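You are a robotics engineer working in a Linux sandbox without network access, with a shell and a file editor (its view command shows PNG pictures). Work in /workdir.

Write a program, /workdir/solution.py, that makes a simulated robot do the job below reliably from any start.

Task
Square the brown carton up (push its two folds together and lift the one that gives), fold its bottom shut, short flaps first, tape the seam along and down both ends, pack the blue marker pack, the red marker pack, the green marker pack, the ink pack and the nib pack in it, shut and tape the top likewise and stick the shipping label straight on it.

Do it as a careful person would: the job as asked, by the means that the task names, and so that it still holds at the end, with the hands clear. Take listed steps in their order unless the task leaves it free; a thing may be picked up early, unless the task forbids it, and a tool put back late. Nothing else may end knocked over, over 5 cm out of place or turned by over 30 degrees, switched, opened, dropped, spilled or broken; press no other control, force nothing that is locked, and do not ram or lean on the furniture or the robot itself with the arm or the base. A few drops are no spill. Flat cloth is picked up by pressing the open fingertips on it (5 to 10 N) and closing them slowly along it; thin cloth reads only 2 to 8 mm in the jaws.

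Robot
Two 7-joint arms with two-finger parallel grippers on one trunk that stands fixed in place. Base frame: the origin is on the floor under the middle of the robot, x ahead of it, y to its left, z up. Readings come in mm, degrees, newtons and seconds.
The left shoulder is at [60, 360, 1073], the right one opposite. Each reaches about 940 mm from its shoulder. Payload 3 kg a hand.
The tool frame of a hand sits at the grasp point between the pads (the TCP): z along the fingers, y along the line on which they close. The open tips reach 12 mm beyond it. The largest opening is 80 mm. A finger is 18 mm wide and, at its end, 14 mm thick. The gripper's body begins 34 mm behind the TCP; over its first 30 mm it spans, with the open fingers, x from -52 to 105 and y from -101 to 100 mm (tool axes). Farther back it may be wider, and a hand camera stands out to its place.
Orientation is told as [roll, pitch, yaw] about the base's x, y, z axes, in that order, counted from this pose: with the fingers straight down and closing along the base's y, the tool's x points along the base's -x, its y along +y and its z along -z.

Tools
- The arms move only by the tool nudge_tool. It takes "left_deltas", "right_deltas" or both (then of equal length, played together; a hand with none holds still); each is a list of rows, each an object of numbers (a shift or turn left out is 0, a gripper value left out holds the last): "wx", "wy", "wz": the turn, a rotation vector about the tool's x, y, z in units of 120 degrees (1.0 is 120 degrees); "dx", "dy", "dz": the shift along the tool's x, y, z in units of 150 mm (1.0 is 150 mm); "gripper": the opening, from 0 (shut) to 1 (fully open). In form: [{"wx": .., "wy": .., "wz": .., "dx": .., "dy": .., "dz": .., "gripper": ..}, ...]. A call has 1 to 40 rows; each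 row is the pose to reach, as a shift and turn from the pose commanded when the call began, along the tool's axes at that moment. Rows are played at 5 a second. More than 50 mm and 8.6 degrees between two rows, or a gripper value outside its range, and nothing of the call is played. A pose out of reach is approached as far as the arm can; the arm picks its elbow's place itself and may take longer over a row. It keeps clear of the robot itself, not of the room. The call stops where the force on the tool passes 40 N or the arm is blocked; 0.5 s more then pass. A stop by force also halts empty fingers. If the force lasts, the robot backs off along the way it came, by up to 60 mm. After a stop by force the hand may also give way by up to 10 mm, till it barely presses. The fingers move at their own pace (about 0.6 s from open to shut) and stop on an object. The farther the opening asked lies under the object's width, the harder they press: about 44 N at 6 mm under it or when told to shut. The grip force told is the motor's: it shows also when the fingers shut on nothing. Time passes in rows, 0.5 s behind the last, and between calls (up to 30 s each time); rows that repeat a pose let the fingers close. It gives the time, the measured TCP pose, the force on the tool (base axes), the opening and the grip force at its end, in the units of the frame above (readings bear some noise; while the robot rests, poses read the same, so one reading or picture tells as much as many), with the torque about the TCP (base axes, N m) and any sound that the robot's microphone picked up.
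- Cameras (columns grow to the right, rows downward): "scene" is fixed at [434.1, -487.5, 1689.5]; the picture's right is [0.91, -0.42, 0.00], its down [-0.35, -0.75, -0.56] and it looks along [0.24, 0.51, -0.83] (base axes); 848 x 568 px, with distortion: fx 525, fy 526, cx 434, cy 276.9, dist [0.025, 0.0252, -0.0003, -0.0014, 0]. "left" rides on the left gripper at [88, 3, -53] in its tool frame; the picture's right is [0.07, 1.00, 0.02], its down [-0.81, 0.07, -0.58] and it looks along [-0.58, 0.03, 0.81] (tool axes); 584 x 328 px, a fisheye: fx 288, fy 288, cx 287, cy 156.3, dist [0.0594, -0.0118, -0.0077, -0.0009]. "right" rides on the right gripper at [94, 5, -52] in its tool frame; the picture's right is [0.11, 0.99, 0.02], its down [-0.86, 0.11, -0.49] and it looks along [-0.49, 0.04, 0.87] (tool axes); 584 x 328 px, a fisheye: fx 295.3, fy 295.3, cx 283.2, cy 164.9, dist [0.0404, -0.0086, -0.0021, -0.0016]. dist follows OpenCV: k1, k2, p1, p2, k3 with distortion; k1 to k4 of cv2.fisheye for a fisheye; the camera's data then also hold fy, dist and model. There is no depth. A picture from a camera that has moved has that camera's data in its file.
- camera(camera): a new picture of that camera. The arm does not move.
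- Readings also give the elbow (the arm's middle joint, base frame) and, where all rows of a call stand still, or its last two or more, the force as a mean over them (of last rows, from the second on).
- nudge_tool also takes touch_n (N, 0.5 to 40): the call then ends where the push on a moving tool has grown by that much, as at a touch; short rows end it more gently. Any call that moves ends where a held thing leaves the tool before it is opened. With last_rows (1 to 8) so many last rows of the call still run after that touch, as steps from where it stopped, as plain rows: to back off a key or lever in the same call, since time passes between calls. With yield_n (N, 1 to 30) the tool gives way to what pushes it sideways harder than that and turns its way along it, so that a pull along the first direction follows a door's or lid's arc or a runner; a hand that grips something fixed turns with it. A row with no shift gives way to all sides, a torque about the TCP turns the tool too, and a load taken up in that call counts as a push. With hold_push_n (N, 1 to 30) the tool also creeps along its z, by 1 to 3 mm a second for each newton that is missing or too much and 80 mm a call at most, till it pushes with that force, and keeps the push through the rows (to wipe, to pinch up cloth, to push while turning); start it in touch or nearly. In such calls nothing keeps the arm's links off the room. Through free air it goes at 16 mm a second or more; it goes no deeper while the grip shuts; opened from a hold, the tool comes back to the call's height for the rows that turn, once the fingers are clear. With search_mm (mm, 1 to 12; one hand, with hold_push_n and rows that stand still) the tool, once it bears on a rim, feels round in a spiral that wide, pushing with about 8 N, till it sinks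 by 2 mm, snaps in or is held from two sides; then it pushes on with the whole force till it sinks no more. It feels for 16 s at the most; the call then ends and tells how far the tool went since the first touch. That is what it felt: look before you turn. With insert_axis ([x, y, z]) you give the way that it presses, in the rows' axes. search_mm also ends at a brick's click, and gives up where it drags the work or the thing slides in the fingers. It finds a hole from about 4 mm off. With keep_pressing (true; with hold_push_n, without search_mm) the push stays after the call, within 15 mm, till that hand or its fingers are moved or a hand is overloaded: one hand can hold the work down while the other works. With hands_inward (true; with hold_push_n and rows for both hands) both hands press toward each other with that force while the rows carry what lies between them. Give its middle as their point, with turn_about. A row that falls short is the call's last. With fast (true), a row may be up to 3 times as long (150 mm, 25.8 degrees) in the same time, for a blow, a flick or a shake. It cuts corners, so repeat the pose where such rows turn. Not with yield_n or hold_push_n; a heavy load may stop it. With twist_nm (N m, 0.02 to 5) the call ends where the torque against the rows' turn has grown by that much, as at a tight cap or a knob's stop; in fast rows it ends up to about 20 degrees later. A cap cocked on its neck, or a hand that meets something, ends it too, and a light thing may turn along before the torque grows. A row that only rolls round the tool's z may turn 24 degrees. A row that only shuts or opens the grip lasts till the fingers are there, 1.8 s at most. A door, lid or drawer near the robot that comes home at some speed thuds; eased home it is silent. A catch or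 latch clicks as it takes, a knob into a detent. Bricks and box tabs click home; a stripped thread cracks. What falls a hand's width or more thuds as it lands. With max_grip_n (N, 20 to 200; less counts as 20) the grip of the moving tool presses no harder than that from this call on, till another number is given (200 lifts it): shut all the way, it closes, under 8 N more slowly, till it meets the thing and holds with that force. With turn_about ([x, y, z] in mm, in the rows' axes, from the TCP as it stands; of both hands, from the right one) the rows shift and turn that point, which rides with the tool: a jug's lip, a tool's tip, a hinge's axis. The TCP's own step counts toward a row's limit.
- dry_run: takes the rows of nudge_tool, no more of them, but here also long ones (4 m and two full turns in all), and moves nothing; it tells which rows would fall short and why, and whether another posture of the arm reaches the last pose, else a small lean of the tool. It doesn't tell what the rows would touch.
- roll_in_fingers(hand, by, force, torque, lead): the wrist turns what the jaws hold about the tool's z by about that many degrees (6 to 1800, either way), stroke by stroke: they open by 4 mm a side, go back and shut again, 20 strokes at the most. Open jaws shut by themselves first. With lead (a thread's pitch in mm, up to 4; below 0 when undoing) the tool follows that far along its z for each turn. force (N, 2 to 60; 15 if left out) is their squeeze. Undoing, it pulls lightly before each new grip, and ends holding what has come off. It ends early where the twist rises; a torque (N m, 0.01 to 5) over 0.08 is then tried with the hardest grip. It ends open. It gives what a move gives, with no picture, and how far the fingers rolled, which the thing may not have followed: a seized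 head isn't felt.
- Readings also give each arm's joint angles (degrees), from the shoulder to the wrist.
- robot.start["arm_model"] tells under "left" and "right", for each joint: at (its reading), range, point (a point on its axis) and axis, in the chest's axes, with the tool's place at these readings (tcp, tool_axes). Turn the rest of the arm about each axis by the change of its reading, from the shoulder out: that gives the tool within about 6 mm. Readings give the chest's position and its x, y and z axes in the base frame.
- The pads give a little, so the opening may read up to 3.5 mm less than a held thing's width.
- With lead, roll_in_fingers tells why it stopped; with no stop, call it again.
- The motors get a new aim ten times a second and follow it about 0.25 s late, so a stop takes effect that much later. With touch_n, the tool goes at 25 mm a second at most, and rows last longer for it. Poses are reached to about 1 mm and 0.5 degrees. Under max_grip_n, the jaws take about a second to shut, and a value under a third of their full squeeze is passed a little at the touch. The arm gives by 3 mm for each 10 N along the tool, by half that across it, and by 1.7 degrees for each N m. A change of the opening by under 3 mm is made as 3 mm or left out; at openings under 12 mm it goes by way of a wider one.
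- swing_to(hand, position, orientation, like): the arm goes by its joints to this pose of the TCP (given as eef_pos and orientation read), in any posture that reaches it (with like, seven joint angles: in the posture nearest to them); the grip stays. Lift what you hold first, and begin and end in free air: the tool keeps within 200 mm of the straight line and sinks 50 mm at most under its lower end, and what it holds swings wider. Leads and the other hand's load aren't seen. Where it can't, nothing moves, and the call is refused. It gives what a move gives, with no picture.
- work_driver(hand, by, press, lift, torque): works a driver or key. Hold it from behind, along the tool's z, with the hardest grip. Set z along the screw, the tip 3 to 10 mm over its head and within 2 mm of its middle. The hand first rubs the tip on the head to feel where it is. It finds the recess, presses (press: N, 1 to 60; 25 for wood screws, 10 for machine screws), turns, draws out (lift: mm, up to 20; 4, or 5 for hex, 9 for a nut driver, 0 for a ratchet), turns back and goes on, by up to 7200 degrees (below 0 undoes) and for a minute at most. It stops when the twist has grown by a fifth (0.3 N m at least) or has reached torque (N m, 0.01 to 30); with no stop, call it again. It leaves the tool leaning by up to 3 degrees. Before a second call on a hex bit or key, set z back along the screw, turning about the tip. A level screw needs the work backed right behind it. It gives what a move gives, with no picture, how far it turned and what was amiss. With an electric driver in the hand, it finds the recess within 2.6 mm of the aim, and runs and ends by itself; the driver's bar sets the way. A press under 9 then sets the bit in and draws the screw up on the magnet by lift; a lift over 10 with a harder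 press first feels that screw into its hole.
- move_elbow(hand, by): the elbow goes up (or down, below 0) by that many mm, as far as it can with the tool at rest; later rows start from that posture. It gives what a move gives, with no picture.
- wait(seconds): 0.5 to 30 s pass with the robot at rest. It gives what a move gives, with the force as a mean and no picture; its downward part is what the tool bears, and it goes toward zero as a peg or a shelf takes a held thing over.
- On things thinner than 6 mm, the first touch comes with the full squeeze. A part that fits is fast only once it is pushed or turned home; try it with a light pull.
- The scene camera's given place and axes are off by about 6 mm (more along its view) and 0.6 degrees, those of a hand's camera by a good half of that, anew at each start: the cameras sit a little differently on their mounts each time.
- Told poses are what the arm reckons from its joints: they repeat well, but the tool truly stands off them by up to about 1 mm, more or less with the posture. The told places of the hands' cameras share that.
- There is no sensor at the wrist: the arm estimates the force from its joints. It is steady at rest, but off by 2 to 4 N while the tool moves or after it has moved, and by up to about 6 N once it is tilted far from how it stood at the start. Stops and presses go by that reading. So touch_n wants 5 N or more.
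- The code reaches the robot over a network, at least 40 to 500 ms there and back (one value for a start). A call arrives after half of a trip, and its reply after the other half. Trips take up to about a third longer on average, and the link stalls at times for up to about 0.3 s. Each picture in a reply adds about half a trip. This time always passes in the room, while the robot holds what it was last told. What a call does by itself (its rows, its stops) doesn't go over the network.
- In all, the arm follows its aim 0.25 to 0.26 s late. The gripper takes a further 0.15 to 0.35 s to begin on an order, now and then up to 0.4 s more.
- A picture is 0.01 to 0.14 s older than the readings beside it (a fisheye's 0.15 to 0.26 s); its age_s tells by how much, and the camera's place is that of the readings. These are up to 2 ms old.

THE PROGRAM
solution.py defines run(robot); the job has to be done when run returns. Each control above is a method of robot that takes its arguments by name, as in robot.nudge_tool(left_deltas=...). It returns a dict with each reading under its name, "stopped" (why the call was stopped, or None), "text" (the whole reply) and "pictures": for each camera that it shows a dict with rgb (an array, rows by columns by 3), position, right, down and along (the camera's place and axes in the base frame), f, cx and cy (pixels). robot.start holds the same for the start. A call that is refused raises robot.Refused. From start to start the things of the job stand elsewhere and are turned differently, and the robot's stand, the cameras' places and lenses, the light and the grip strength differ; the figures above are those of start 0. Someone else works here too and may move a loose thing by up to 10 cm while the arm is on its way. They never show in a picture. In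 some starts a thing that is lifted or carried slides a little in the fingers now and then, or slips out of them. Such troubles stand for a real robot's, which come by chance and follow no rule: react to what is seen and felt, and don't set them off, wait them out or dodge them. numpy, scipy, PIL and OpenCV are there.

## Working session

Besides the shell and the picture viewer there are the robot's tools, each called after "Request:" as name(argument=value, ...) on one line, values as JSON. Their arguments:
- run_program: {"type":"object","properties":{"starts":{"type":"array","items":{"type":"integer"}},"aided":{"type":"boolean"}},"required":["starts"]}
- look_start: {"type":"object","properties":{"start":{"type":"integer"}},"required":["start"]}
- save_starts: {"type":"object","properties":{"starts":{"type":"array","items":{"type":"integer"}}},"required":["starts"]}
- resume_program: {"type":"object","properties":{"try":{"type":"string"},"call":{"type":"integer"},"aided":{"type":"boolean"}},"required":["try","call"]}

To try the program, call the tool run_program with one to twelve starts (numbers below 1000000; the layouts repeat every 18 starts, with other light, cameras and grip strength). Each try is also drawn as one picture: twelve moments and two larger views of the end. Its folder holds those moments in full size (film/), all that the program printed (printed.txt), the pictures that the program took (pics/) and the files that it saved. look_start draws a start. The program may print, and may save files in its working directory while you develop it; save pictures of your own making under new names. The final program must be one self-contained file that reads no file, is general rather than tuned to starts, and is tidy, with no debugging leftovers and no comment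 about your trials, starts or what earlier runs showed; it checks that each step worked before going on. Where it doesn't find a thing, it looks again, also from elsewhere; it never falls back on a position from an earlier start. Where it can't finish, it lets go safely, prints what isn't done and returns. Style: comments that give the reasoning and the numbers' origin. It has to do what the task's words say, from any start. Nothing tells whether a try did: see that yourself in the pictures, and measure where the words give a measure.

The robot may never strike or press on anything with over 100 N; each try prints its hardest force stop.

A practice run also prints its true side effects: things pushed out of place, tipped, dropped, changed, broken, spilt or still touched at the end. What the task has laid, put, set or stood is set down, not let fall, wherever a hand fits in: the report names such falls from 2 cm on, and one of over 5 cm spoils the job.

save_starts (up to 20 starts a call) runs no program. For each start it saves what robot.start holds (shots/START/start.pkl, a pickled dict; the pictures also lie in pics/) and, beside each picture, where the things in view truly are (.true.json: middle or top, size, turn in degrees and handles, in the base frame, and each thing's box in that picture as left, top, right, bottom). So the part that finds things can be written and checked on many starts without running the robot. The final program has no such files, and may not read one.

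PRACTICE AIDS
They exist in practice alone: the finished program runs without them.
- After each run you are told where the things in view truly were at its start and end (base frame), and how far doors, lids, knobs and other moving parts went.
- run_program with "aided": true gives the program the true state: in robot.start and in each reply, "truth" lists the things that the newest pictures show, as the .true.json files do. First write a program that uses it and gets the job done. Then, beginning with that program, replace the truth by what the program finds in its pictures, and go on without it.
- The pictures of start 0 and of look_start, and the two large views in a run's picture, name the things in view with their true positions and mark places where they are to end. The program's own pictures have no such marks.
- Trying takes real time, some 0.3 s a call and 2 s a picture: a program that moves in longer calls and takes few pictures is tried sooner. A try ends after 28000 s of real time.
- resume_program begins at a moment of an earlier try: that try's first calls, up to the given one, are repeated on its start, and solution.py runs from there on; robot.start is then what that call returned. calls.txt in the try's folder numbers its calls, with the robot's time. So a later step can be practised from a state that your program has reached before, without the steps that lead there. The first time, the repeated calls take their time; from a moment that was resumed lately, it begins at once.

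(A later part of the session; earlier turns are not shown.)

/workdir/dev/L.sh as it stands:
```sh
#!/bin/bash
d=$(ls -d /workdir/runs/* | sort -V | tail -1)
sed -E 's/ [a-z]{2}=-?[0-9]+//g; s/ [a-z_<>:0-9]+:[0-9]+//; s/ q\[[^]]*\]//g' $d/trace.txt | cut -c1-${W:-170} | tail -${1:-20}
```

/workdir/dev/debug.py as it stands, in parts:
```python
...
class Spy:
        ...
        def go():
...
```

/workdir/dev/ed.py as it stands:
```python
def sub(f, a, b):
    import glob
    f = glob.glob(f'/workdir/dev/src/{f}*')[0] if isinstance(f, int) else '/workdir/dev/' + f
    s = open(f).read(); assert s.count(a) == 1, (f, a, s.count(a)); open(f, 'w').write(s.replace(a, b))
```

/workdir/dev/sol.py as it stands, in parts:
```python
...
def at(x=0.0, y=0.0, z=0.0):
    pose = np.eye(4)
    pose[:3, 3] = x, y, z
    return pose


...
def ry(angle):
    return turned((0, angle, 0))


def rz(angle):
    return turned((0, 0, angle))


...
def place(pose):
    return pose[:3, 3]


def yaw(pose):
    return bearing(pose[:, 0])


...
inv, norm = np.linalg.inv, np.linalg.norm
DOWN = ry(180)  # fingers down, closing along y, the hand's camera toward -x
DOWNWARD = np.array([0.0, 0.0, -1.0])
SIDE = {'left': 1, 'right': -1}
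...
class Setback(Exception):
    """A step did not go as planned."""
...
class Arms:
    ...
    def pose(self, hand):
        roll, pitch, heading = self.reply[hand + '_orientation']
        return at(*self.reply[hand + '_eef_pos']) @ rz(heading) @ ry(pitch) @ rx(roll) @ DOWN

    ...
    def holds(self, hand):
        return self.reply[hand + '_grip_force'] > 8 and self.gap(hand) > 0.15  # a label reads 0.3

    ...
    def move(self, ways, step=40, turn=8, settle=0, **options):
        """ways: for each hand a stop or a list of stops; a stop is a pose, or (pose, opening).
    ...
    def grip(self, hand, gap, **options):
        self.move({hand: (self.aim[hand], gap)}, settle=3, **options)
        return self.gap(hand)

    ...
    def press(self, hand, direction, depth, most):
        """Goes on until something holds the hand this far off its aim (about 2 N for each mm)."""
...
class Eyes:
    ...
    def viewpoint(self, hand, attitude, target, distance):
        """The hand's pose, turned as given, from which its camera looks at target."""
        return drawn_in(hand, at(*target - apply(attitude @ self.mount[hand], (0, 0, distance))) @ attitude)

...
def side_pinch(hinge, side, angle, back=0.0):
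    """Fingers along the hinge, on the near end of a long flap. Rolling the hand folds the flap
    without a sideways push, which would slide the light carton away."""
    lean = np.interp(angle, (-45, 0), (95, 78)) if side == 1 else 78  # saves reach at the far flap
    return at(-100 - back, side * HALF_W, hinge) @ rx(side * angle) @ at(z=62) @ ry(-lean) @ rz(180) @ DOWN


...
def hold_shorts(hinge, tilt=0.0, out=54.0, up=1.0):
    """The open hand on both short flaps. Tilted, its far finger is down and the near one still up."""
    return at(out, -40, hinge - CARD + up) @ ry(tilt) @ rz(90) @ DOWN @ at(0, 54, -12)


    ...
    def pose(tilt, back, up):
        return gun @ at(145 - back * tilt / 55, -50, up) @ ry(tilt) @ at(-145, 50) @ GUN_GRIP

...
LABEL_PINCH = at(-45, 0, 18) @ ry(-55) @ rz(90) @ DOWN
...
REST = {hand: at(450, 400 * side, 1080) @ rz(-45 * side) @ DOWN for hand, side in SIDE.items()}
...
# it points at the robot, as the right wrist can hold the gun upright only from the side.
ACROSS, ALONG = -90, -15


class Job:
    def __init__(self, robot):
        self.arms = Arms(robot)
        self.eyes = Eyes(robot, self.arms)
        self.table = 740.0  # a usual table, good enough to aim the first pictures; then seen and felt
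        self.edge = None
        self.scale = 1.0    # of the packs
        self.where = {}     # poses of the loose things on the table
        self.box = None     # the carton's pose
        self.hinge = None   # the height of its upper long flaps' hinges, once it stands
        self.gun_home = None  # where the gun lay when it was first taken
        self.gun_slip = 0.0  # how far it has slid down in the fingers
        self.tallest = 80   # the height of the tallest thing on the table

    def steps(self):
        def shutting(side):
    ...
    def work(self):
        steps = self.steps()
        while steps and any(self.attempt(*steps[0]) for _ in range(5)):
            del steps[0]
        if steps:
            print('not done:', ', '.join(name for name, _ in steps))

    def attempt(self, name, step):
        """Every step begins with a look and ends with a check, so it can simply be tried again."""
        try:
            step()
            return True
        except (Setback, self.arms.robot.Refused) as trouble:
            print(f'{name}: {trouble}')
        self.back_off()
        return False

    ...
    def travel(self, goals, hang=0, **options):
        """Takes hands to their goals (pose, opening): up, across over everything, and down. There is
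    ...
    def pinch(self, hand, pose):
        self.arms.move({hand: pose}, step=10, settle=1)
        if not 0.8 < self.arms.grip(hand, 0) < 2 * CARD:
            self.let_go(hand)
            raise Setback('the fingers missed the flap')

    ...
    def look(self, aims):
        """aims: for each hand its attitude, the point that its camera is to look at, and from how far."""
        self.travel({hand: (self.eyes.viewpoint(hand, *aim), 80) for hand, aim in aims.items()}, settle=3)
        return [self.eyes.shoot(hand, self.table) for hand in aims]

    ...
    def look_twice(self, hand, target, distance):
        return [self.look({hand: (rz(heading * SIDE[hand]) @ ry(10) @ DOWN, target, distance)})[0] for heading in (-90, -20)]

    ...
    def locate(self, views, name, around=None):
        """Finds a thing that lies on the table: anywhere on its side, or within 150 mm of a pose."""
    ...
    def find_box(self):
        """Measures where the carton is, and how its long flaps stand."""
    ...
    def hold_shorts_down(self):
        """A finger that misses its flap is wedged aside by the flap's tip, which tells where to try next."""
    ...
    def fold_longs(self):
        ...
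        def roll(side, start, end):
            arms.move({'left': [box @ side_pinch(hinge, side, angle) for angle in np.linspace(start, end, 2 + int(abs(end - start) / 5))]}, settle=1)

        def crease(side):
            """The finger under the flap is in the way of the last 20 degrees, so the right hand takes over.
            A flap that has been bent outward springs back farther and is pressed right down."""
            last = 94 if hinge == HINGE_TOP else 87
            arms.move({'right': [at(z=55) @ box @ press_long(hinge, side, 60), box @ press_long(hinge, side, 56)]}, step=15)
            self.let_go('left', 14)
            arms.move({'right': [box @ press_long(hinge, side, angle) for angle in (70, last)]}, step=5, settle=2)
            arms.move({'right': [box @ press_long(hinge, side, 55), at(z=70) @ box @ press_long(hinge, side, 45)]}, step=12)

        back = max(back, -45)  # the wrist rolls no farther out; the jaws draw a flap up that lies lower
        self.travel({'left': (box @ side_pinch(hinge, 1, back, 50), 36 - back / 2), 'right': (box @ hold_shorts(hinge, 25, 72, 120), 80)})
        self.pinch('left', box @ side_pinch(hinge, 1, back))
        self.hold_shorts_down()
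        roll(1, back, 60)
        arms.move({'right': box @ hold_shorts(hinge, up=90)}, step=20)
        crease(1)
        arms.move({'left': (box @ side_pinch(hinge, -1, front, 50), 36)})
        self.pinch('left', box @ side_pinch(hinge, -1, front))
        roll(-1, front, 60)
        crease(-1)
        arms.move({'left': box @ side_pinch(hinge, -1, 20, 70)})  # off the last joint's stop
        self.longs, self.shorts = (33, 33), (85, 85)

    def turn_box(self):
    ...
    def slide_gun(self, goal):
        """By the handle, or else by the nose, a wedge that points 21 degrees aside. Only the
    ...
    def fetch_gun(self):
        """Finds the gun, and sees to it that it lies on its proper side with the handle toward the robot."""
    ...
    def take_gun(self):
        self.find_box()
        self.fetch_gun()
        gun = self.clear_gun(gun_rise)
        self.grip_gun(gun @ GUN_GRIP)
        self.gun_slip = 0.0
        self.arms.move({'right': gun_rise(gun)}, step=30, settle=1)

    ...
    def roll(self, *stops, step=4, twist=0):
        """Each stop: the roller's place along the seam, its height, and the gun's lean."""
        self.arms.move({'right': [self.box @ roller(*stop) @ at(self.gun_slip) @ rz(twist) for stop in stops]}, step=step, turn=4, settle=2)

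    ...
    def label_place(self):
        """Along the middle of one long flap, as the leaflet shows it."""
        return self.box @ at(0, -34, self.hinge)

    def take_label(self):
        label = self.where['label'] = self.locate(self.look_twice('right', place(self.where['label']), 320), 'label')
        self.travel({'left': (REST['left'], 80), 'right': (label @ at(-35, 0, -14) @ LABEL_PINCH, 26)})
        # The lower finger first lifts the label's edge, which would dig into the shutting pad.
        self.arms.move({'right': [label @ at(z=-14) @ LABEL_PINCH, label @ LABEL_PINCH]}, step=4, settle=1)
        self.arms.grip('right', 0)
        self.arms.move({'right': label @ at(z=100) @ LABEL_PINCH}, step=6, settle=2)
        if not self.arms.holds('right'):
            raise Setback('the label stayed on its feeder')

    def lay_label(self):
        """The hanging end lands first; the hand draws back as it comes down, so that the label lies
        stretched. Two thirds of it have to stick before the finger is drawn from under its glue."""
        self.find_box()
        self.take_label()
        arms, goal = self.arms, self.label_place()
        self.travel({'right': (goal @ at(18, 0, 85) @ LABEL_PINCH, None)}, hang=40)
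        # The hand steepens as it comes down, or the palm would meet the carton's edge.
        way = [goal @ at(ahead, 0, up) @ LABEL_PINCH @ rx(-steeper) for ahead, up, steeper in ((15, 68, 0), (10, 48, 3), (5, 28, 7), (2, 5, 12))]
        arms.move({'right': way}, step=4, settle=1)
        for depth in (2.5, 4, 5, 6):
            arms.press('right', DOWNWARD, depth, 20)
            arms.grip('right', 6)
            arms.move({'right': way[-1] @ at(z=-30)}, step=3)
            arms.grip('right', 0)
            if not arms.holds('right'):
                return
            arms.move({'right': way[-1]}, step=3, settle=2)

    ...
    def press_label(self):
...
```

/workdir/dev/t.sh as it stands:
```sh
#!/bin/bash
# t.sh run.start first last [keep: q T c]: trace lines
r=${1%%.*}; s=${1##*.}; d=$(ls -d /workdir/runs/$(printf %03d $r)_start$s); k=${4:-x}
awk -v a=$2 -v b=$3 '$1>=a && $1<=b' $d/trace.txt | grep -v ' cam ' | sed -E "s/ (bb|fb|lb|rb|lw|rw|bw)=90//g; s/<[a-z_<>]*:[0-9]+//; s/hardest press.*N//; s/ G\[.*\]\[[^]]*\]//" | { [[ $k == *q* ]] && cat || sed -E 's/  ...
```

View /workdir/tmp/m.png

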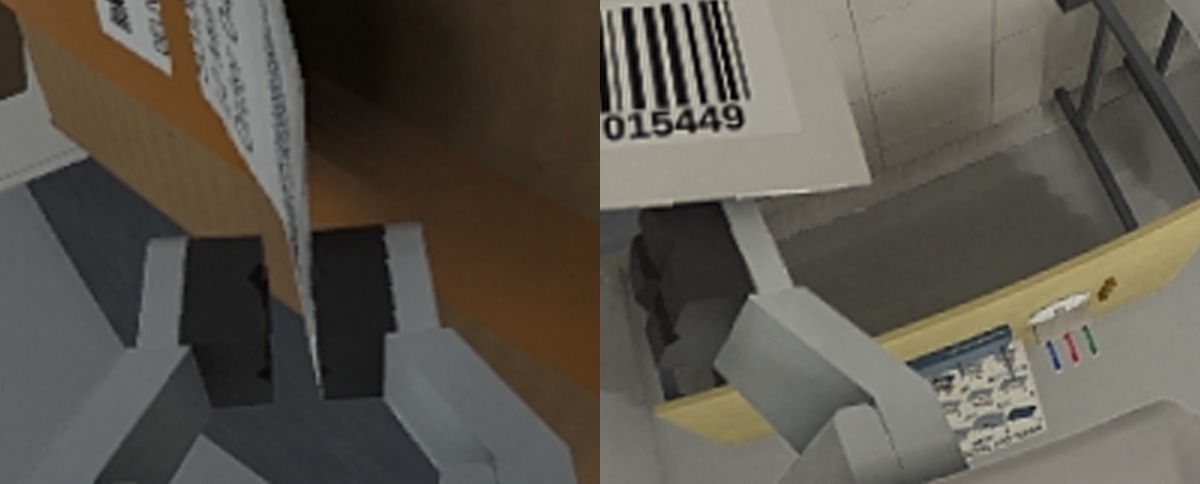

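```bash
cd /workdir/dev; cat > ../tmp/e.py <<'E'
import sys; sys.path.insert(0,'/workdir/dev')
from ed import sub
sub(50, '''        for depth in (2.5, 4, 5, 6):
            arms.press('right', DOWNWARD, depth, 20)
            arms.grip('right', 6)
            arms.move({'right': way[-1] @ at(z=-30)}, step=3)
            arms.grip('right', 0)
            if not arms.holds('right'):
                return
            arms.move({'right': way[-1]}, step=3, settle=2)
''', '''        arms.press('right', DOWNWARD, 2.5, 20)
        arms.grip('right', 6)
        # The finger leaves sideways. Drawn back, it would run along the label's edge, which may catch in the pad.
        hand = inv(goal) @ arms.aim['right']
        arms.move({'right': [goal @ at(3, aside, 3) @ hand for aside in (0, -58)]}, step=3, settle=2)
''')
E
python3 ../tmp/e.py; cat > x.py <<'E'

def extra(job):
    SPY.step = 'laying the label'
    arms = job.arms; arms.reply = SPY.start; arms.aim = {h: arms.pose(h) for h in SIDE}
    arms.press('right', DOWNWARD, 2.5, 20)
    arms.grip('right', 6)
    goal = job.label_place(); hand = inv(goal) @ arms.aim['right']
    for aside in (0, -20, -35, -42, -48, -58):
        arms.move({'right': goal @ at(3, aside, 3) @ hand}, step=3, settle=2)
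E
python3 build.py from=104.163:21 last=21 x=x.py stop=1
```

```text
resume 104_start163 call 687
```

Request:
resume_program(try="104_start163", call=682, aided=true)

```text
start 163: the program ran to its end; ended at 1391 s after 9 calls; force stops 0; side effects: none; picture: runs/109_start163/film.png
truly, at the start (base frame, mm): brown carton middle [686.0, 24.0, 740.0], turned -105.0 degrees; marker pack middle [773.0, 241.0, 749.0], turned -73.0 degrees; brown carton inside top [643.0, 36.0, 816.0], turned -105.0 degrees; marker pack middle [596.0, 239.0, 749.0], turned -88.0 degrees; marker pack middle [694.0, 231.0, 749.0], turned -78.0 degrees; ink pack middle [849.0, 294.0, 757.0], turned -80.0 degrees; nib pack middle [858.0, 188.0, 757.0], turned -76.0 degrees; shipping label middle [806.0, -481.0, 813.0], turned -89.0 degrees; brown carton right bottom flap middle [555.0, -132.0, 742.0], turned to -0.0 degrees (shut 90.0, open 0.0); brown carton back bottom flap middle [560.0, -97.0, 749.0], turned to 0.0 degrees (shut 90.0, open 0.0); brown carton right wall middle [637.0, -155.0, 742.0], turned to 2.0 degrees (shut 90.0, open 0.0); brown carton back wall middle [646.0, -121.0, 749.0], turned to 178.0 degrees (shut 90.0, open 0.0); brown carton left bottom flap middle [613.0, 80.0, 746.0], turned to 0.0 degrees (shut 90.0, open 0.0); brown carton right top flap middle [719.0, -177.0, 742.0], turned to -0.0 degrees (shut 90.0, open 0.0); brown carton back top flap middle [732.0, -144.0, 749.0], turned to 0.0 degrees (shut 90.0, open 0.0); brown carton front bottom flap middle [600.0, 47.0, 740.0], turned to 0.0 degrees (shut 90.0, open 0.0)
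truly, at the end (base frame, mm): brown carton middle [651.0, -138.0, 790.0], turned 168.0 degrees; shipping label middle [658.0, -95.0, 843.0], turned -103.0 degrees; brown carton front top flap middle [659.0, -101.0, 841.0], turned to 90.2 degrees (shut 90.0, open 0.0); brown carton right top flap middle [595.0, -48.0, 837.0], turned to 89.9 degrees (shut 90.0, open 0.0); brown carton back top flap middle [675.0, -25.0, 841.0], turned to 90.2 degrees (shut 90.0, open 0.0); brown carton right wall middle [558.0, -39.0, 790.0], turned to 89.9 degrees (shut 90.0, open 0.0); brown carton left top flap middle [739.0, -79.0, 837.0], turned to 89.9 degrees (shut 90.0, open 0.0); brown carton back wall middle [683.0, 12.0, 790.0], turned to 90.1 degrees (shut 90.0, open 0.0); brown carton left wall middle [776.0, -87.0, 790.0], turned to 89.9 degrees (shut 90.0, open 0.0); red tape gun middle [747.0, -336.0, 767.0], turned 27.0 degrees; label feeder middle [832.0, -481.0, 775.0], turned -89.0 degrees
truly, parts that move: brown carton right bottom flap turns from 90 (shut) to 0 (open) degrees: -0 at the start, -0 to -0 on the way, -0 at the end; brown carton back bottom flap turns from 90 (shut) to 0 (open) degrees: 0 at the start, 0 to 0 on the way, 0 at the end; brown carton right wall turns from 90 (shut) to 0 (open) degrees: 2 at the start, 2 to 89.9 on the way, 89.9 at the end; brown carton back wall turns from 90 (shut) to 0 (open) degrees: 178 at the start, 90.1 to 178 on the way, 90.1 at the end; brown carton left bottom flap turns from 90 (shut) to 0 (open) degrees: 0 at the start, 0 to 0 on the way, 0 at the end; brown carton right top flap turns from 90 (shut) to 0 (open) degrees: -0 at the start, -0 to 89.9 on the way, 89.9 at the end; brown carton back top flap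 turns from 90 (shut) to 0 (open) degrees: 0 at the start, 0 to 90.3 on the way, 90.2 at the end; brown carton front bottom flap turns from 90 (shut) to 0 (open) degrees: 0 at the start, 0 to 0 on the way, 0 at the end
```

```bash
cd /workdir; dev/L.sh 24; for a in "161 306 311" "168 304 309" "173 382 387"; do set -- $a; dev/t.sh 104.$1 $2 $3 c | sed -E 's/ [a-z]{2}=-?[0-9]+//g' | cut -c1-230; grep -B7 -m1 SETBACK runs/104_start$1/log.txt | cut -c1-120; grep -A9 -m1 SETBACK runs/104_start$1/log.txt | grep -E "red|ink" | cut -c1-120; done
```

```text
688  R[622,-78,127] e[-0.2,-0.1,0.7] F[0,2,7] g0.3 T[-0.4,0.1,0.0] c=[652,-131,790],165,90 lab[4,-34,119,0,0,104,133]
689  R[622,-78,125] e[-0.4,0.3,2.4] F[-1,2,12] g0.3 T[-0.6,0.1,-0.1] c=[652,-131,790],165,90 lab[4,-34,118,0,0,104,133]
690  R[622,-78,125] e[-0.4,0.3,2.4] F[0,2,4] g6.9 T[-0.4,0.2,0.1] c=[651,-131,790],165,90 lab[2,-34,117,0,0,104,130]
691  R[625,-79,128] e[-0.1,-0.0,-0.5] F[-1,2,4] g6.9 T[-0.2,0.1,0.1] c=[651,-131,790],165,90 lab[3,-34,118,0,0,104,132]
692  R[620,-98,128] e[-0.4,0.1,-0.1] F[0,3,5] g6.9 T[-0.5,0.3,0.1] c=[651,-131,790],165,90 lab[3,-34,118,0,0,104,132]
693  R[616,-113,128] e[-0.3,-0.3,-0.4] F[0,4,5] g6.9 T[-0.5,0.2,-0.0] c=[653,-132,790],165,90 lab[4,-34,119,0,2,104,134]
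694  R[614,-119,128] e[-0.5,-0.6,-0.3] F[-1,3,4] g6.3 T[-0.4,0.1,0.1] c=[650,-134,790],166,90 lab[0,-37,120,0,9,104,135]
695  R[612,-125,128] e[0.1,-0.6,-0.1] F[-1,4,4] g6.3 T[-0.6,0.1,0.1] c=[651,-138,790],168,90 lab[-1,-41,120,2,15,104,135]
696  R[610,-135,128] e[0.3,0.0,-0.3] F[-1,4,2] g6.3 T[-0.5,0.0,-0.0] c=[651,-138,790],168,90 lab[-4,-41,105,2,0,104,106]
307 travel:814 L[719,317,254] swing e[0.1,0.3,-0.7] F[-2,0,0] t3.8 c=[563,-39,794],95,90 m[3,32,19,-12,0,31]
308 travel:818 L[719,317,128] e[-0.3,-0.2,0.0] F[-2,-1,0] g79.9 c=[563,-39,794],95,90 m[3,32,19,-12,0,31]
310 pick:1445 L[716,294,56] e[-0.3,-0.3,-0.2] F[-1,0,0] g64.1 c=[563,-39,794],95,90 m[3,32,19,-12,0,31]
311 pick:1446 L[714,283,23] e[1.4,4.2,13.7] F[-1,1,2] g64.1 c=[563,-39,794],95,90 m[3,32,19,-12,0,31] !! stopped in row 7 (left hand): the force on the tool changed by as much as was asked; the commanded pose now 
  box: [639,-33,-85] moved [3,5,1] [-54,-56] m0.83 err [0.3,-0.6,1.2,-0.3] bt=-54 ft=-53 lb lw rw  m[3,32,19,-12,0,31]
  green marker pack: [791,223,89] m0.98 find err [0.1,-1.5,0.2,0.2]
  ink pack: [903,301,78] m0.98 find err [0.3,-0.6,0.2,0.4]
  nib pack: [884,148,93] m0.93 find err [-1.5,-0.6,0.2,0.3]
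  red marker pack: [705,217,82] m0.99 find err [0.2,-0.9,0.2,0.2]
  red marker pack: [705,219,82] m0.99 confirm err [-0.3,0.8,0.2,0.4]
  NOTE 311 ['pick:1446', 'stow:1491'] stopped in row 7 (left hand): the force on the tool changed by as much as was aske
SETBACK 11 311 the arm stopped (stopped in row 7 (left hand): the force on the tool changed by as much as was asked; the
packing the red marker pack: the arm stopped (stopped in row 7 (left hand): the force on the tool changed by as much as 
== 11 packing the red marker pack call=316 t=687 real=621 c=[563,-39,794],95,90 ft=-53 lw=90
  ink pack: [903,302,79] m0.98 find err [0.1,-0.4,0.2,0.5]
  red marker pack: [730,311,82] m0.99 find err [0.7,-1.5,0.2,0.1]
  ink pack: [903,301,78] m0.98 find err [0.3,-1.0,0.2,0.2]
304 travel:814 L[774,393,254] swing e[-0.0,-0.1,-0.0] F[0,-1,-1] t4.1 c=[566,-58,796],93,90 m[7,33,17,-13,0,28]
305 travel:818 L[774,393,125] e[0.2,0.0,-0.3] F[0,-1,-1] g80.0 c=[566,-58,796],93,90 m[7,33,17,-13,0,28]
307 pick:1445 L[781,367,54] e[-0.0,-0.1,0.2] F[0,1,-1] g60.1 c=[566,-58,796],93,90 m[7,33,17,-13,0,28]
308 pick:1446 L[784,355,22] e[0.0,-0.3,-0.3] F[0,0,-1] g60.1 c=[566,-58,796],93,90 m[7,33,17,-13,0,28]
309 pick:1447 L[784,355,22] e[0.0,-0.1,-0.3] F[0,0,-1] g0.0 c=[566,-58,796],93,90 m[7,33,17,-13,0,28]
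== 11 packing the red marker pack call=290 t=617 real=584 c=[566,-58,796],93,90 bt=-54 fb=90 ft=-52 lw=90 rw=90
  box: [643,-54,-86] moved [4,7,2] [-53,-56] m0.85 err [0.8,-0.2,2.6,0.5] bt=-54 ft=-52 lw rw  m[7,33,17,-13,0,28]
  green marker pack: [706,258,75] m0.71 find err [1.2,0.0,0.6,-0.4]
  ink pack: [910,236,66] m0.97 find err [-0.6,-0.9,0.6,-0.8]
  nib pack: [860,393,96] m0.9 find err [-1.9,-0.2,0.6,0.5]
  red marker pack: [799,295,104] m0.98 find err [-0.2,0.3,0.6,0.3]
  red marker pack: [799,295,104] m0.99 confirm err [-0.0,0.2,0.6,0.4]
SETBACK 11 309 the fingers missed the red marker pack
SETBACK 11 309 the fingers missed the red marker pack
packing the red marker pack: the fingers missed the red marker pack
== 11 packing the red marker pack call=314 t=663 real=613 c=[566,-58,796],93,90 ft=-52 lw=90
  ink pack: [911,236,67] m0.96 find err [-0.5,-0.9,0.6,-0.4]
  red marker pack: [800,242,104] m0.98 find err [-0.1,0.1,0.6,0.2]
  red marker pack: [800,241,105] m0.98 confirm err [-0.1,-0.6,0.6,0.6]
382 travel:814 L[814,470,252] swing e[0.2,0.2,0.4] F[0,0,0] t2.5 c=[566,14,788],93,90 m[2,32,18,-12,0,30] m[-1,-31,18,-13,0,30] m[-10,31,41,-11,0,53]
383 travel:818 L[814,470,153] e[-0.1,0.3,-0.1] F[1,0,-3] g80.1 c=[566,14,788],93,90 m[2,32,18,-12,0,30] m[-1,-31,18,-13,0,30] m[-10,31,41,-11,0,53]
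385 pick:1445 L[814,470,78] e[-0.5,0.1,-0.3] F[2,1,-2] g57.1 c=[566,14,788],93,90 m[2,32,18,-12,0,30] m[-1,-31,18,-13,0,30] m[-10,31,41,-11,0,53]
386 pick:1446 L[814,470,43] e[-0.4,-0.3,0.2] F[1,-1,-1] g57.1 c=[566,14,788],93,90 m[2,32,18,-12,0,30] m[-1,-31,18,-13,0,30] m[-10,31,41,-11,0,53]
387 pick:1447 L[814,470,43] e[-0.4,-0.3,0.2] F[1,-1,-1] g0.0 c=[566,14,788],93,90 m[2,32,18,-12,0,30] m[-1,-31,18,-13,0,30] m[-10,31,41,-11,0,53]
  green marker pack: [722,351,116] m0.99 confirm err [0.2,0.9,0.3,-0.4]
  green marker pack: [680,28,81] m1.0 pack err [5.3,11.9,-6.7,0.0]
== 13 packing the ink pack call=368 t=710 real=656 c=[566,14,788],93,90 bt=-52 fb=90 ft=-52 lw=90 rw=90
  box: [643,17,-87] moved [1,2,1] [-53,-56] m0.67 err [1.1,0.1,2.3,-0.2] bt=-52 ft=-52 lw rw  m[2,32,18,-12,0,30] m[-1,-
  ink pack: [816,464,107] m0.99 find err [-0.9,-0.0,0.3,0.1]
  nib pack: [839,364,102] m0.9 find err [-2.6,0.0,0.3,-0.2]
  ink pack: [817,465,108] m0.98 confirm err [0.2,0.7,0.3,0.5]
SETBACK 13 387 the fingers missed the ink pack
SETBACK 13 387 the fingers missed the ink pack
packing the ink pack: the fingers missed the ink pack
== 13 packing the ink pack call=392 t=750 real=682 c=[566,14,788],93,90 rw=90
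  ink pack: [896,486,99] m0.99 find err [-0.2,-0.8,0.3,0.2]
  ink pack: [896,486,99] m0.98 find err [-0.1,-0.8,0.3,0.3]
  ink pack: [896,487,99] m0.96 confirm err [0.2,-0.3,0.3,0.2]
  ink pack: [818,487,99] m0.99 find err [-0.6,0.0,0.3,0.3]
```

```bash
cd /workdir/dev; cat > ../tmp/e.py <<'E'
import sys; sys.path.insert(0,'/workdir/dev')
from ed import sub
sub(50, '''        # The finger leaves sideways. Drawn back, it would run along the label's edge, which may catch in the pad.
        hand = inv(goal) @ arms.aim['right']
        arms.move({'right': [goal @ at(3, aside, 3) @ hand for aside in (0, -58)]}, step=3, settle=2)
''', '''        # A pad that is drawn along the label may catch its edge. So the hand turns upright, and opens.
        arms.move({'right': [(goal @ at(along, 0, up) @ ry(-lean) @ rz(90) @ DOWN, gap) for along, up, lean, gap in
                             ((-37, 21, 25, 10), (-29, 19, 0, 16), (-36, 19, 0, 80))]}, step=3, turn=5, settle=4)
''')
E
python3 ../tmp/e.py; cat > x.py <<'E'

def extra(job):
    SPY.step = 'laying the label'
    arms = job.arms; arms.reply = SPY.start; arms.aim = {h: arms.pose(h) for h in SIDE}
    arms.press('right', DOWNWARD, 2.5, 20)
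    arms.grip('right', 6)
    goal = job.label_place()
    for along, up, lean, gap in ((-37, 21, 25, 10), (-29, 19, 0, 16), (-29, 19, 0, 40), (-29, 19, 0, 52), (-29, 19, 0, 58), (-36, 19, 0, 80)):
        arms.move({'right': (goal @ at(along, 0, up) @ ry(-lean) @ rz(90) @ DOWN, gap)}, step=3, turn=5, settle=4)
    job.press_label()
E
python3 build.py from=104.163:21 last=21 x=x.py stop=1
```

```text
resume 104_start163 call 687
```

Request:
resume_program(try="104_start163", call=682, aided=true)

```text
start 163: the program ran to its end; ended at 1431 s after 31 calls; force stops 0; side effects: none; picture: runs/110_start163/film.png
truly, at the start (base frame, mm): brown carton middle [686.0, 24.0, 740.0], turned -105.0 degrees; marker pack middle [773.0, 241.0, 749.0], turned -73.0 degrees; brown carton inside top [643.0, 36.0, 816.0], turned -105.0 degrees; marker pack middle [596.0, 239.0, 749.0], turned -88.0 degrees; marker pack middle [694.0, 231.0, 749.0], turned -78.0 degrees; ink pack middle [849.0, 294.0, 757.0], turned -80.0 degrees; nib pack middle [858.0, 188.0, 757.0], turned -76.0 degrees; shipping label middle [806.0, -481.0, 813.0], turned -89.0 degrees; brown carton right bottom flap middle [555.0, -132.0, 742.0], turned to -0.0 degrees (shut 90.0, open 0.0); brown carton back bottom flap middle [560.0, -97.0, 749.0], turned to 0.0 degrees (shut 90.0, open 0.0); brown carton right wall middle [637.0, -155.0, 742.0], turned to 2.0 degrees (shut 90.0, open 0.0); brown carton back wall middle [646.0, -121.0, 749.0], turned to 178.0 degrees (shut 90.0, open 0.0); brown carton left bottom flap middle [613.0, 80.0, 746.0], turned to 0.0 degrees (shut 90.0, open 0.0); brown carton right top flap middle [719.0, -177.0, 742.0], turned to -0.0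 degrees (shut 90.0, open 0.0); brown carton back top flap middle [732.0, -144.0, 749.0], turned to 0.0 degrees (shut 90.0, open 0.0); brown carton front bottom flap middle [600.0, 47.0, 740.0], turned to 0.0 degrees (shut 90.0, open 0.0)
truly, at the end (base frame, mm): brown carton middle [651.0, -132.0, 790.0], turned 165.0 degrees; shipping label middle [661.0, -89.0, 843.0], turned -105.0 degrees; brown carton front top flap middle [661.0, -95.0, 841.0], turned to 90.2 degrees (shut 90.0, open 0.0); brown carton right top flap middle [600.0, -38.0, 837.0], turned to 89.9 degrees (shut 90.0, open 0.0); brown carton back top flap middle [681.0, -20.0, 841.0], turned to 90.2 degrees (shut 90.0, open 0.0); brown carton left top flap middle [743.0, -76.0, 837.0], turned to 89.9 degrees (shut 90.0, open 0.0); brown carton right wall middle [563.0, -28.0, 790.0], turned to 89.9 degrees (shut 90.0, open 0.0); brown carton back wall middle [691.0, 17.0, 790.0], turned to 90.1 degrees (shut 90.0, open 0.0); red tape gun middle [747.0, -336.0, 767.0], turned 27.0 degrees
truly, parts that move: brown carton right bottom flap turns from 90 (shut) to 0 (open) degrees: -0 at the start, -0 to -0 on the way, -0 at the end; brown carton back bottom flap turns from 90 (shut) to 0 (open) degrees: 0 at the start, 0 to 0 on the way, 0 at the end; brown carton right wall turns from 90 (shut) to 0 (open) degrees: 2 at the start, 2 to 89.9 on the way, 89.9 at the end; brown carton back wall turns from 90 (shut) to 0 (open) degrees: 178 at the start, 90.1 to 178 on the way, 90.1 at the end; brown carton left bottom flap turns from 90 (shut) to 0 (open) degrees: 0 at the start, 0 to 0 on the way, 0 at the end; brown carton right top flap turns from 90 (shut) to 0 (open) degrees: -0 at the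 start, -0 to 89.9 on the way, 89.9 at the end; brown carton back top flap turns from 90 (shut) to 0 (open) degrees: 0 at the start, 0 to 90.3 on the way, 90.2 at the end; brown carton front bottom flap turns from 90 (shut) to 0 (open) degrees: 0 at the start, 0 to 0 on the way, 0 at the end
```

```bash
cd /workdir; dev/L.sh 40 | grep -v "L\[\|cam" | sed 's/ T\[[^]]*\]//' | head -28
```

```text
688  R[622,-78,127] e[-0.2,-0.1,0.7] F[0,2,7] g0.3 c=[652,-131,790],165,90 lab[4,-34,119,0,0,104,133]
689  R[622,-78,125] e[-0.4,0.3,2.4] F[-1,2,12] g0.3 c=[652,-131,790],165,90 lab[4,-34,118,0,0,104,133]
690  R[622,-78,125] e[-0.4,0.3,2.4] F[0,2,4] g6.9 c=[651,-131,790],165,90 lab[2,-34,117,0,0,104,130]
691  R[628,-80,127] e[0.2,0.1,0.1] F[0,1,3] g9.6 c=[651,-132,790],165,90 lab[4,-35,119,0,0,104,134]
692  R[635,-82,125] e[-0.1,-0.0,-0.2] F[1,1,4] g15.8 c=[651,-132,790],165,90 lab[7,-35,121,0,0,104,138]
693  R[635,-82,125] e[-0.1,-0.0,-0.2] F[1,1,4] g39.6 c=[651,-132,790],165,90 lab[3,-34,118,0,0,104,132]
694  R[635,-82,125] e[-0.1,-0.0,-0.2] F[1,1,4] g51.8 c=[651,-132,790],165,90 lab[0,-35,114,0,0,104,124]
695  R[635,-82,125] e[-0.1,-0.0,-0.2] F[1,1,4] g57.8 c=[651,-132,790],165,90 lab[-1,-34,111,0,0,104,118]
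696  R[629,-80,125] e[-0.5,-0.6,0.1] F[3,2,2] g79.9 c=[651,-132,790],165,90 lab[-2,-34,105,0,0,104,105]
697 R[629,-80,252] e[0.4,-1.1,0.1] F[1,1,3] g79.9 c=[651,-132,790],165,90 lab[-2,-34,105,0,0,104,105]
698 R[557,-287,389] swing e[-0.4,-0.1,0.0] F[2,2,2] t2.4 c=[651,-132,790],165,90 lab[-2,-34,105,0,0,104,105]
703 R[697,-99,252] swing e[-0.1,0.1,0.6] F[2,0,3] t3.8 c=[651,-132,790],165,90 lab[-2,-34,105,0,0,104,105]
704 R[697,-99,131] e[0.2,0.0,0.8] F[1,2,4] g29.4 c=[651,-132,790],165,90 lab[-2,-34,105,0,0,104,105]
705 R[697,-99,116] e[0.1,-0.2,0.9] F[1,0,6] g29.7 c=[651,-132,790],165,90 lab[-2,-34,105,0,0,104,105]
706 R[697,-99,112] e[0.2,-0.1,5.0] F[-2,-1,14] g29.7 c=[651,-132,790],165,90 lab[-2,-34,105,0,0,104,105]
707 R[697,-99,131] e[-0.8,-0.4,-1.1] F[1,0,2] g29.4 c=[651,-132,790],165,90 lab[-2,-34,105,0,0,104,105]
708 R[661,-89,116] e[-0.3,0.1,1.0] F[1,1,7] g29.7 c=[651,-132,790],165,90 lab[-2,-34,105,0,0,104,105]
709 R[661,-89,112] e[-0.3,0.3,4.9] F[-2,0,14] g29.7 c=[651,-132,790],165,90 lab[-2,-34,105,0,0,104,105]
710 R[661,-89,131] e[-0.4,0.1,-0.8] F[1,2,2] g29.4 c=[651,-132,790],165,90 lab[-2,-34,105,0,0,104,105]
711 R[624,-79,116] e[-0.3,0.1,1.1] F[1,2,7] g29.7 c=[651,-132,790],165,90 lab[-2,-34,105,0,0,104,105]
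712 R[624,-79,112] e[-0.2,0.2,5.0] F[-2,0,15] g29.7 c=[651,-132,790],165,90 lab[-2,-34,105,0,0,104,105]
713 R[624,-79,131] e[-0.7,0.1,-0.9] F[1,2,3] g29.4 c=[651,-132,790],165,90 lab[-2,-34,105,0,0,104,105]
714 R[624,-79,252] e[0.2,-0.4,-0.0] F[0,0,2] g29.4 c=[651,-132,790],165,90 lab[-2,-34,105,0,0,104,105]
715 R[557,-287,389] swing e[-0.0,0.2,0.0] F[1,0,3] t3.2 c=[651,-132,790],165,90 lab[-2,-34,105,0,0,104,105]
```

```bash
cd /workdir/dev; cat > ../tmp/e.py <<'E'
import sys; sys.path.insert(0,'/workdir/dev')
from ed import sub
sub(50, '''        self.tallest = 80   # the height of the tallest thing on the table
''', '''        self.tallest = 80   # the height of the tallest thing on the table
        self.sidestep = 0   # the angle by which all viewpoints are moved round what they look at
''')
sub(50, '''        while steps and any(self.attempt(*steps[0]) for _ in range(5)):
''', '''        while steps and any(self.attempt(*steps[0], sidestep) for sidestep in (0, 0, 15, -15, 0, 25)):
''')
sub(50, '''    def attempt(self, name, step):
        """Every step begins with a look and ends with a check, so it can simply be tried again."""
        try:
''', '''    def attempt(self, name, step, sidestep=0):
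        """A step begins with a look and raises a Setback where a check fails, so it can be tried again."""
        self.sidestep = sidestep
        try:
''')
sub(50, '''        self.travel({hand: (self.eyes.viewpoint(hand, *aim), 80) for hand, aim in aims.items()}, settle=3)
''', '''        self.travel({hand: (self.eyes.viewpoint(hand, rz(self.sidestep) @ attitude, target, distance), 80)
                     for hand, (attitude, target, distance) in aims.items()}, settle=3)
''')
sub(50, '''        back = max(back, -45)  # the wrist rolls no farther out; the jaws draw a flap up that lies lower
        self.travel({'left': (box @ side_pinch(hinge, 1, back, 50), 36 - back / 2), 'right': (box @ hold_shorts(hinge, 25, 72, 120), 80)})
        self.pinch('left', box @ side_pinch(hinge, 1, back))
        self.hold_shorts_down()
        roll(1, back, 60)
        arms.move({'right': box @ hold_shorts(hinge, up=90)}, step=20)
        crease(1)
''', '''        back = max(back, -45)  # the wrist rolls no farther out; the jaws draw a flap up that lies lower
        self.travel({'left': (box @ side_pinch(hinge, 1, back, 50), 36 - back / 2),
                     'right': (box @ hold_shorts(hinge, 25, 72, 120), 80)})
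        if self.shorts != COVERED:
            self.pinch('left', box @ side_pinch(hinge, 1, back))
            self.hold_shorts_down()
            roll(1, back, 60)
            arms.move({'right': box @ hold_shorts(hinge, up=90)}, step=20)
            crease(1)
            self.longs, self.shorts = (front, 33), COVERED
''')
sub(50, '''        self.longs, self.shorts = (33, 33), (85, 85)
''', '''        self.longs = (33, 33)
        self.find_box()
        if min(self.longs) < 15:
            raise Setback('a long flap has sprung right open')
''')
sub(50, '''ACROSS, ALONG = -90, -15
''', '''ACROSS, ALONG = -90, -15
COVERED = (85, 85)  # the short flaps' angles once a long flap lies over their corners
''')
sub(50, '''        self.fetch_gun()
        off = inv(self.gun_home) @ self.where['tape gun']
        if norm(place(off)) > 20 or abs(yaw(off)) > 8:
            self.slide_gun(self.gun_home)
''', '''        """It has to end within 50 mm and 30 degrees of where it lay; the limits here leave a margin."""
        for limit in (20, 30, 40):
            self.fetch_gun()
            off = inv(self.gun_home) @ self.where['tape gun']
            if norm(place(off)) < limit and abs(yaw(off)) < limit / 2:
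                return
            self.slide_gun(self.gun_home)
        raise Setback('the tape gun is not back in its place')
''')
sub(50, '''        label = self.where['label'] = self.locate(self.look_twice('right', place(self.where['label']), 320), 'label')
        self.travel({'left': (REST['left'], 80), 'right': (label @ at(-35, 0, -14) @ LABEL_PINCH, 26)})
''', '''        label = self.where['label'] = self.locate(self.look_twice('right', place(self.where['label']), 320), 'label')
        self.travel({'left': (REST['left'], 80), 'right': (label @ at(-35, 0, -14) @ LABEL_PINCH, 26)})
''')
sub(50, '''        """The hanging end lands first; the hand draws back as it comes down, so that the label lies
        stretched. Two thirds of it have to stick before the finger is drawn from under its glue."""''',
'''        """The hanging end lands first; the hand draws back as it comes down, so that the label lies
        stretched. Two thirds of it are down before the fingers let go."""''')
E
python3 ../tmp/e.py; python3 build.py; python3 smoke.py | tail -3; awk 'length>120' src/*.py | wc -l;  awk 'length>130' src/*.py | wc -l; cd ..; grep -h "^== \(5\|17\) " -A1 runs/104_*/log.txt runs/090_*/log.txt | grep box: | awk '{print $5}' | tr '\n' ' '; which black autopep8 yapf ruff pyflakes
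```

```text
== end call=633 t=0 real=16
62
26
[40,34] [36,34] [41,34] [37,34] [41,34] [37,36] [42,33] [36,34] [42,34] [35,36] [42,34] [38,34] [42,33] [36,34] [41,33] [35,33] [41,34] [35,36] [43,34] [37,36] [42,35] [37,37] [42,34] [41,34] [35,36] [43,34] [36,34] [42,34] [34,36] [42,34] [36,35] [43,34] [34,35] [43,35] [39,38] [43,34] [37,35] [42,34] [38,36] which: no black in (/usr/local/sbin:/usr/local/bin:/usr/sbin:/usr/bin:/sbin:/bin)
which: no autopep8 in (/usr/local/sbin:/usr/local/bin:/usr/sbin:/usr/bin:/sbin:/bin)
which: no yapf in (/usr/local/sbin:/usr/local/bin:/usr/sbin:/usr/bin:/sbin:/bin)
which: no ruff in (/usr/local/sbin:/usr/local/bin:/usr/sbin:/usr/bin:/sbin:/bin)
which: no pyflakes in (/usr/local/sbin:/usr/local/bin:/usr/sbin:/usr/bin:/sbin:/bin)
```

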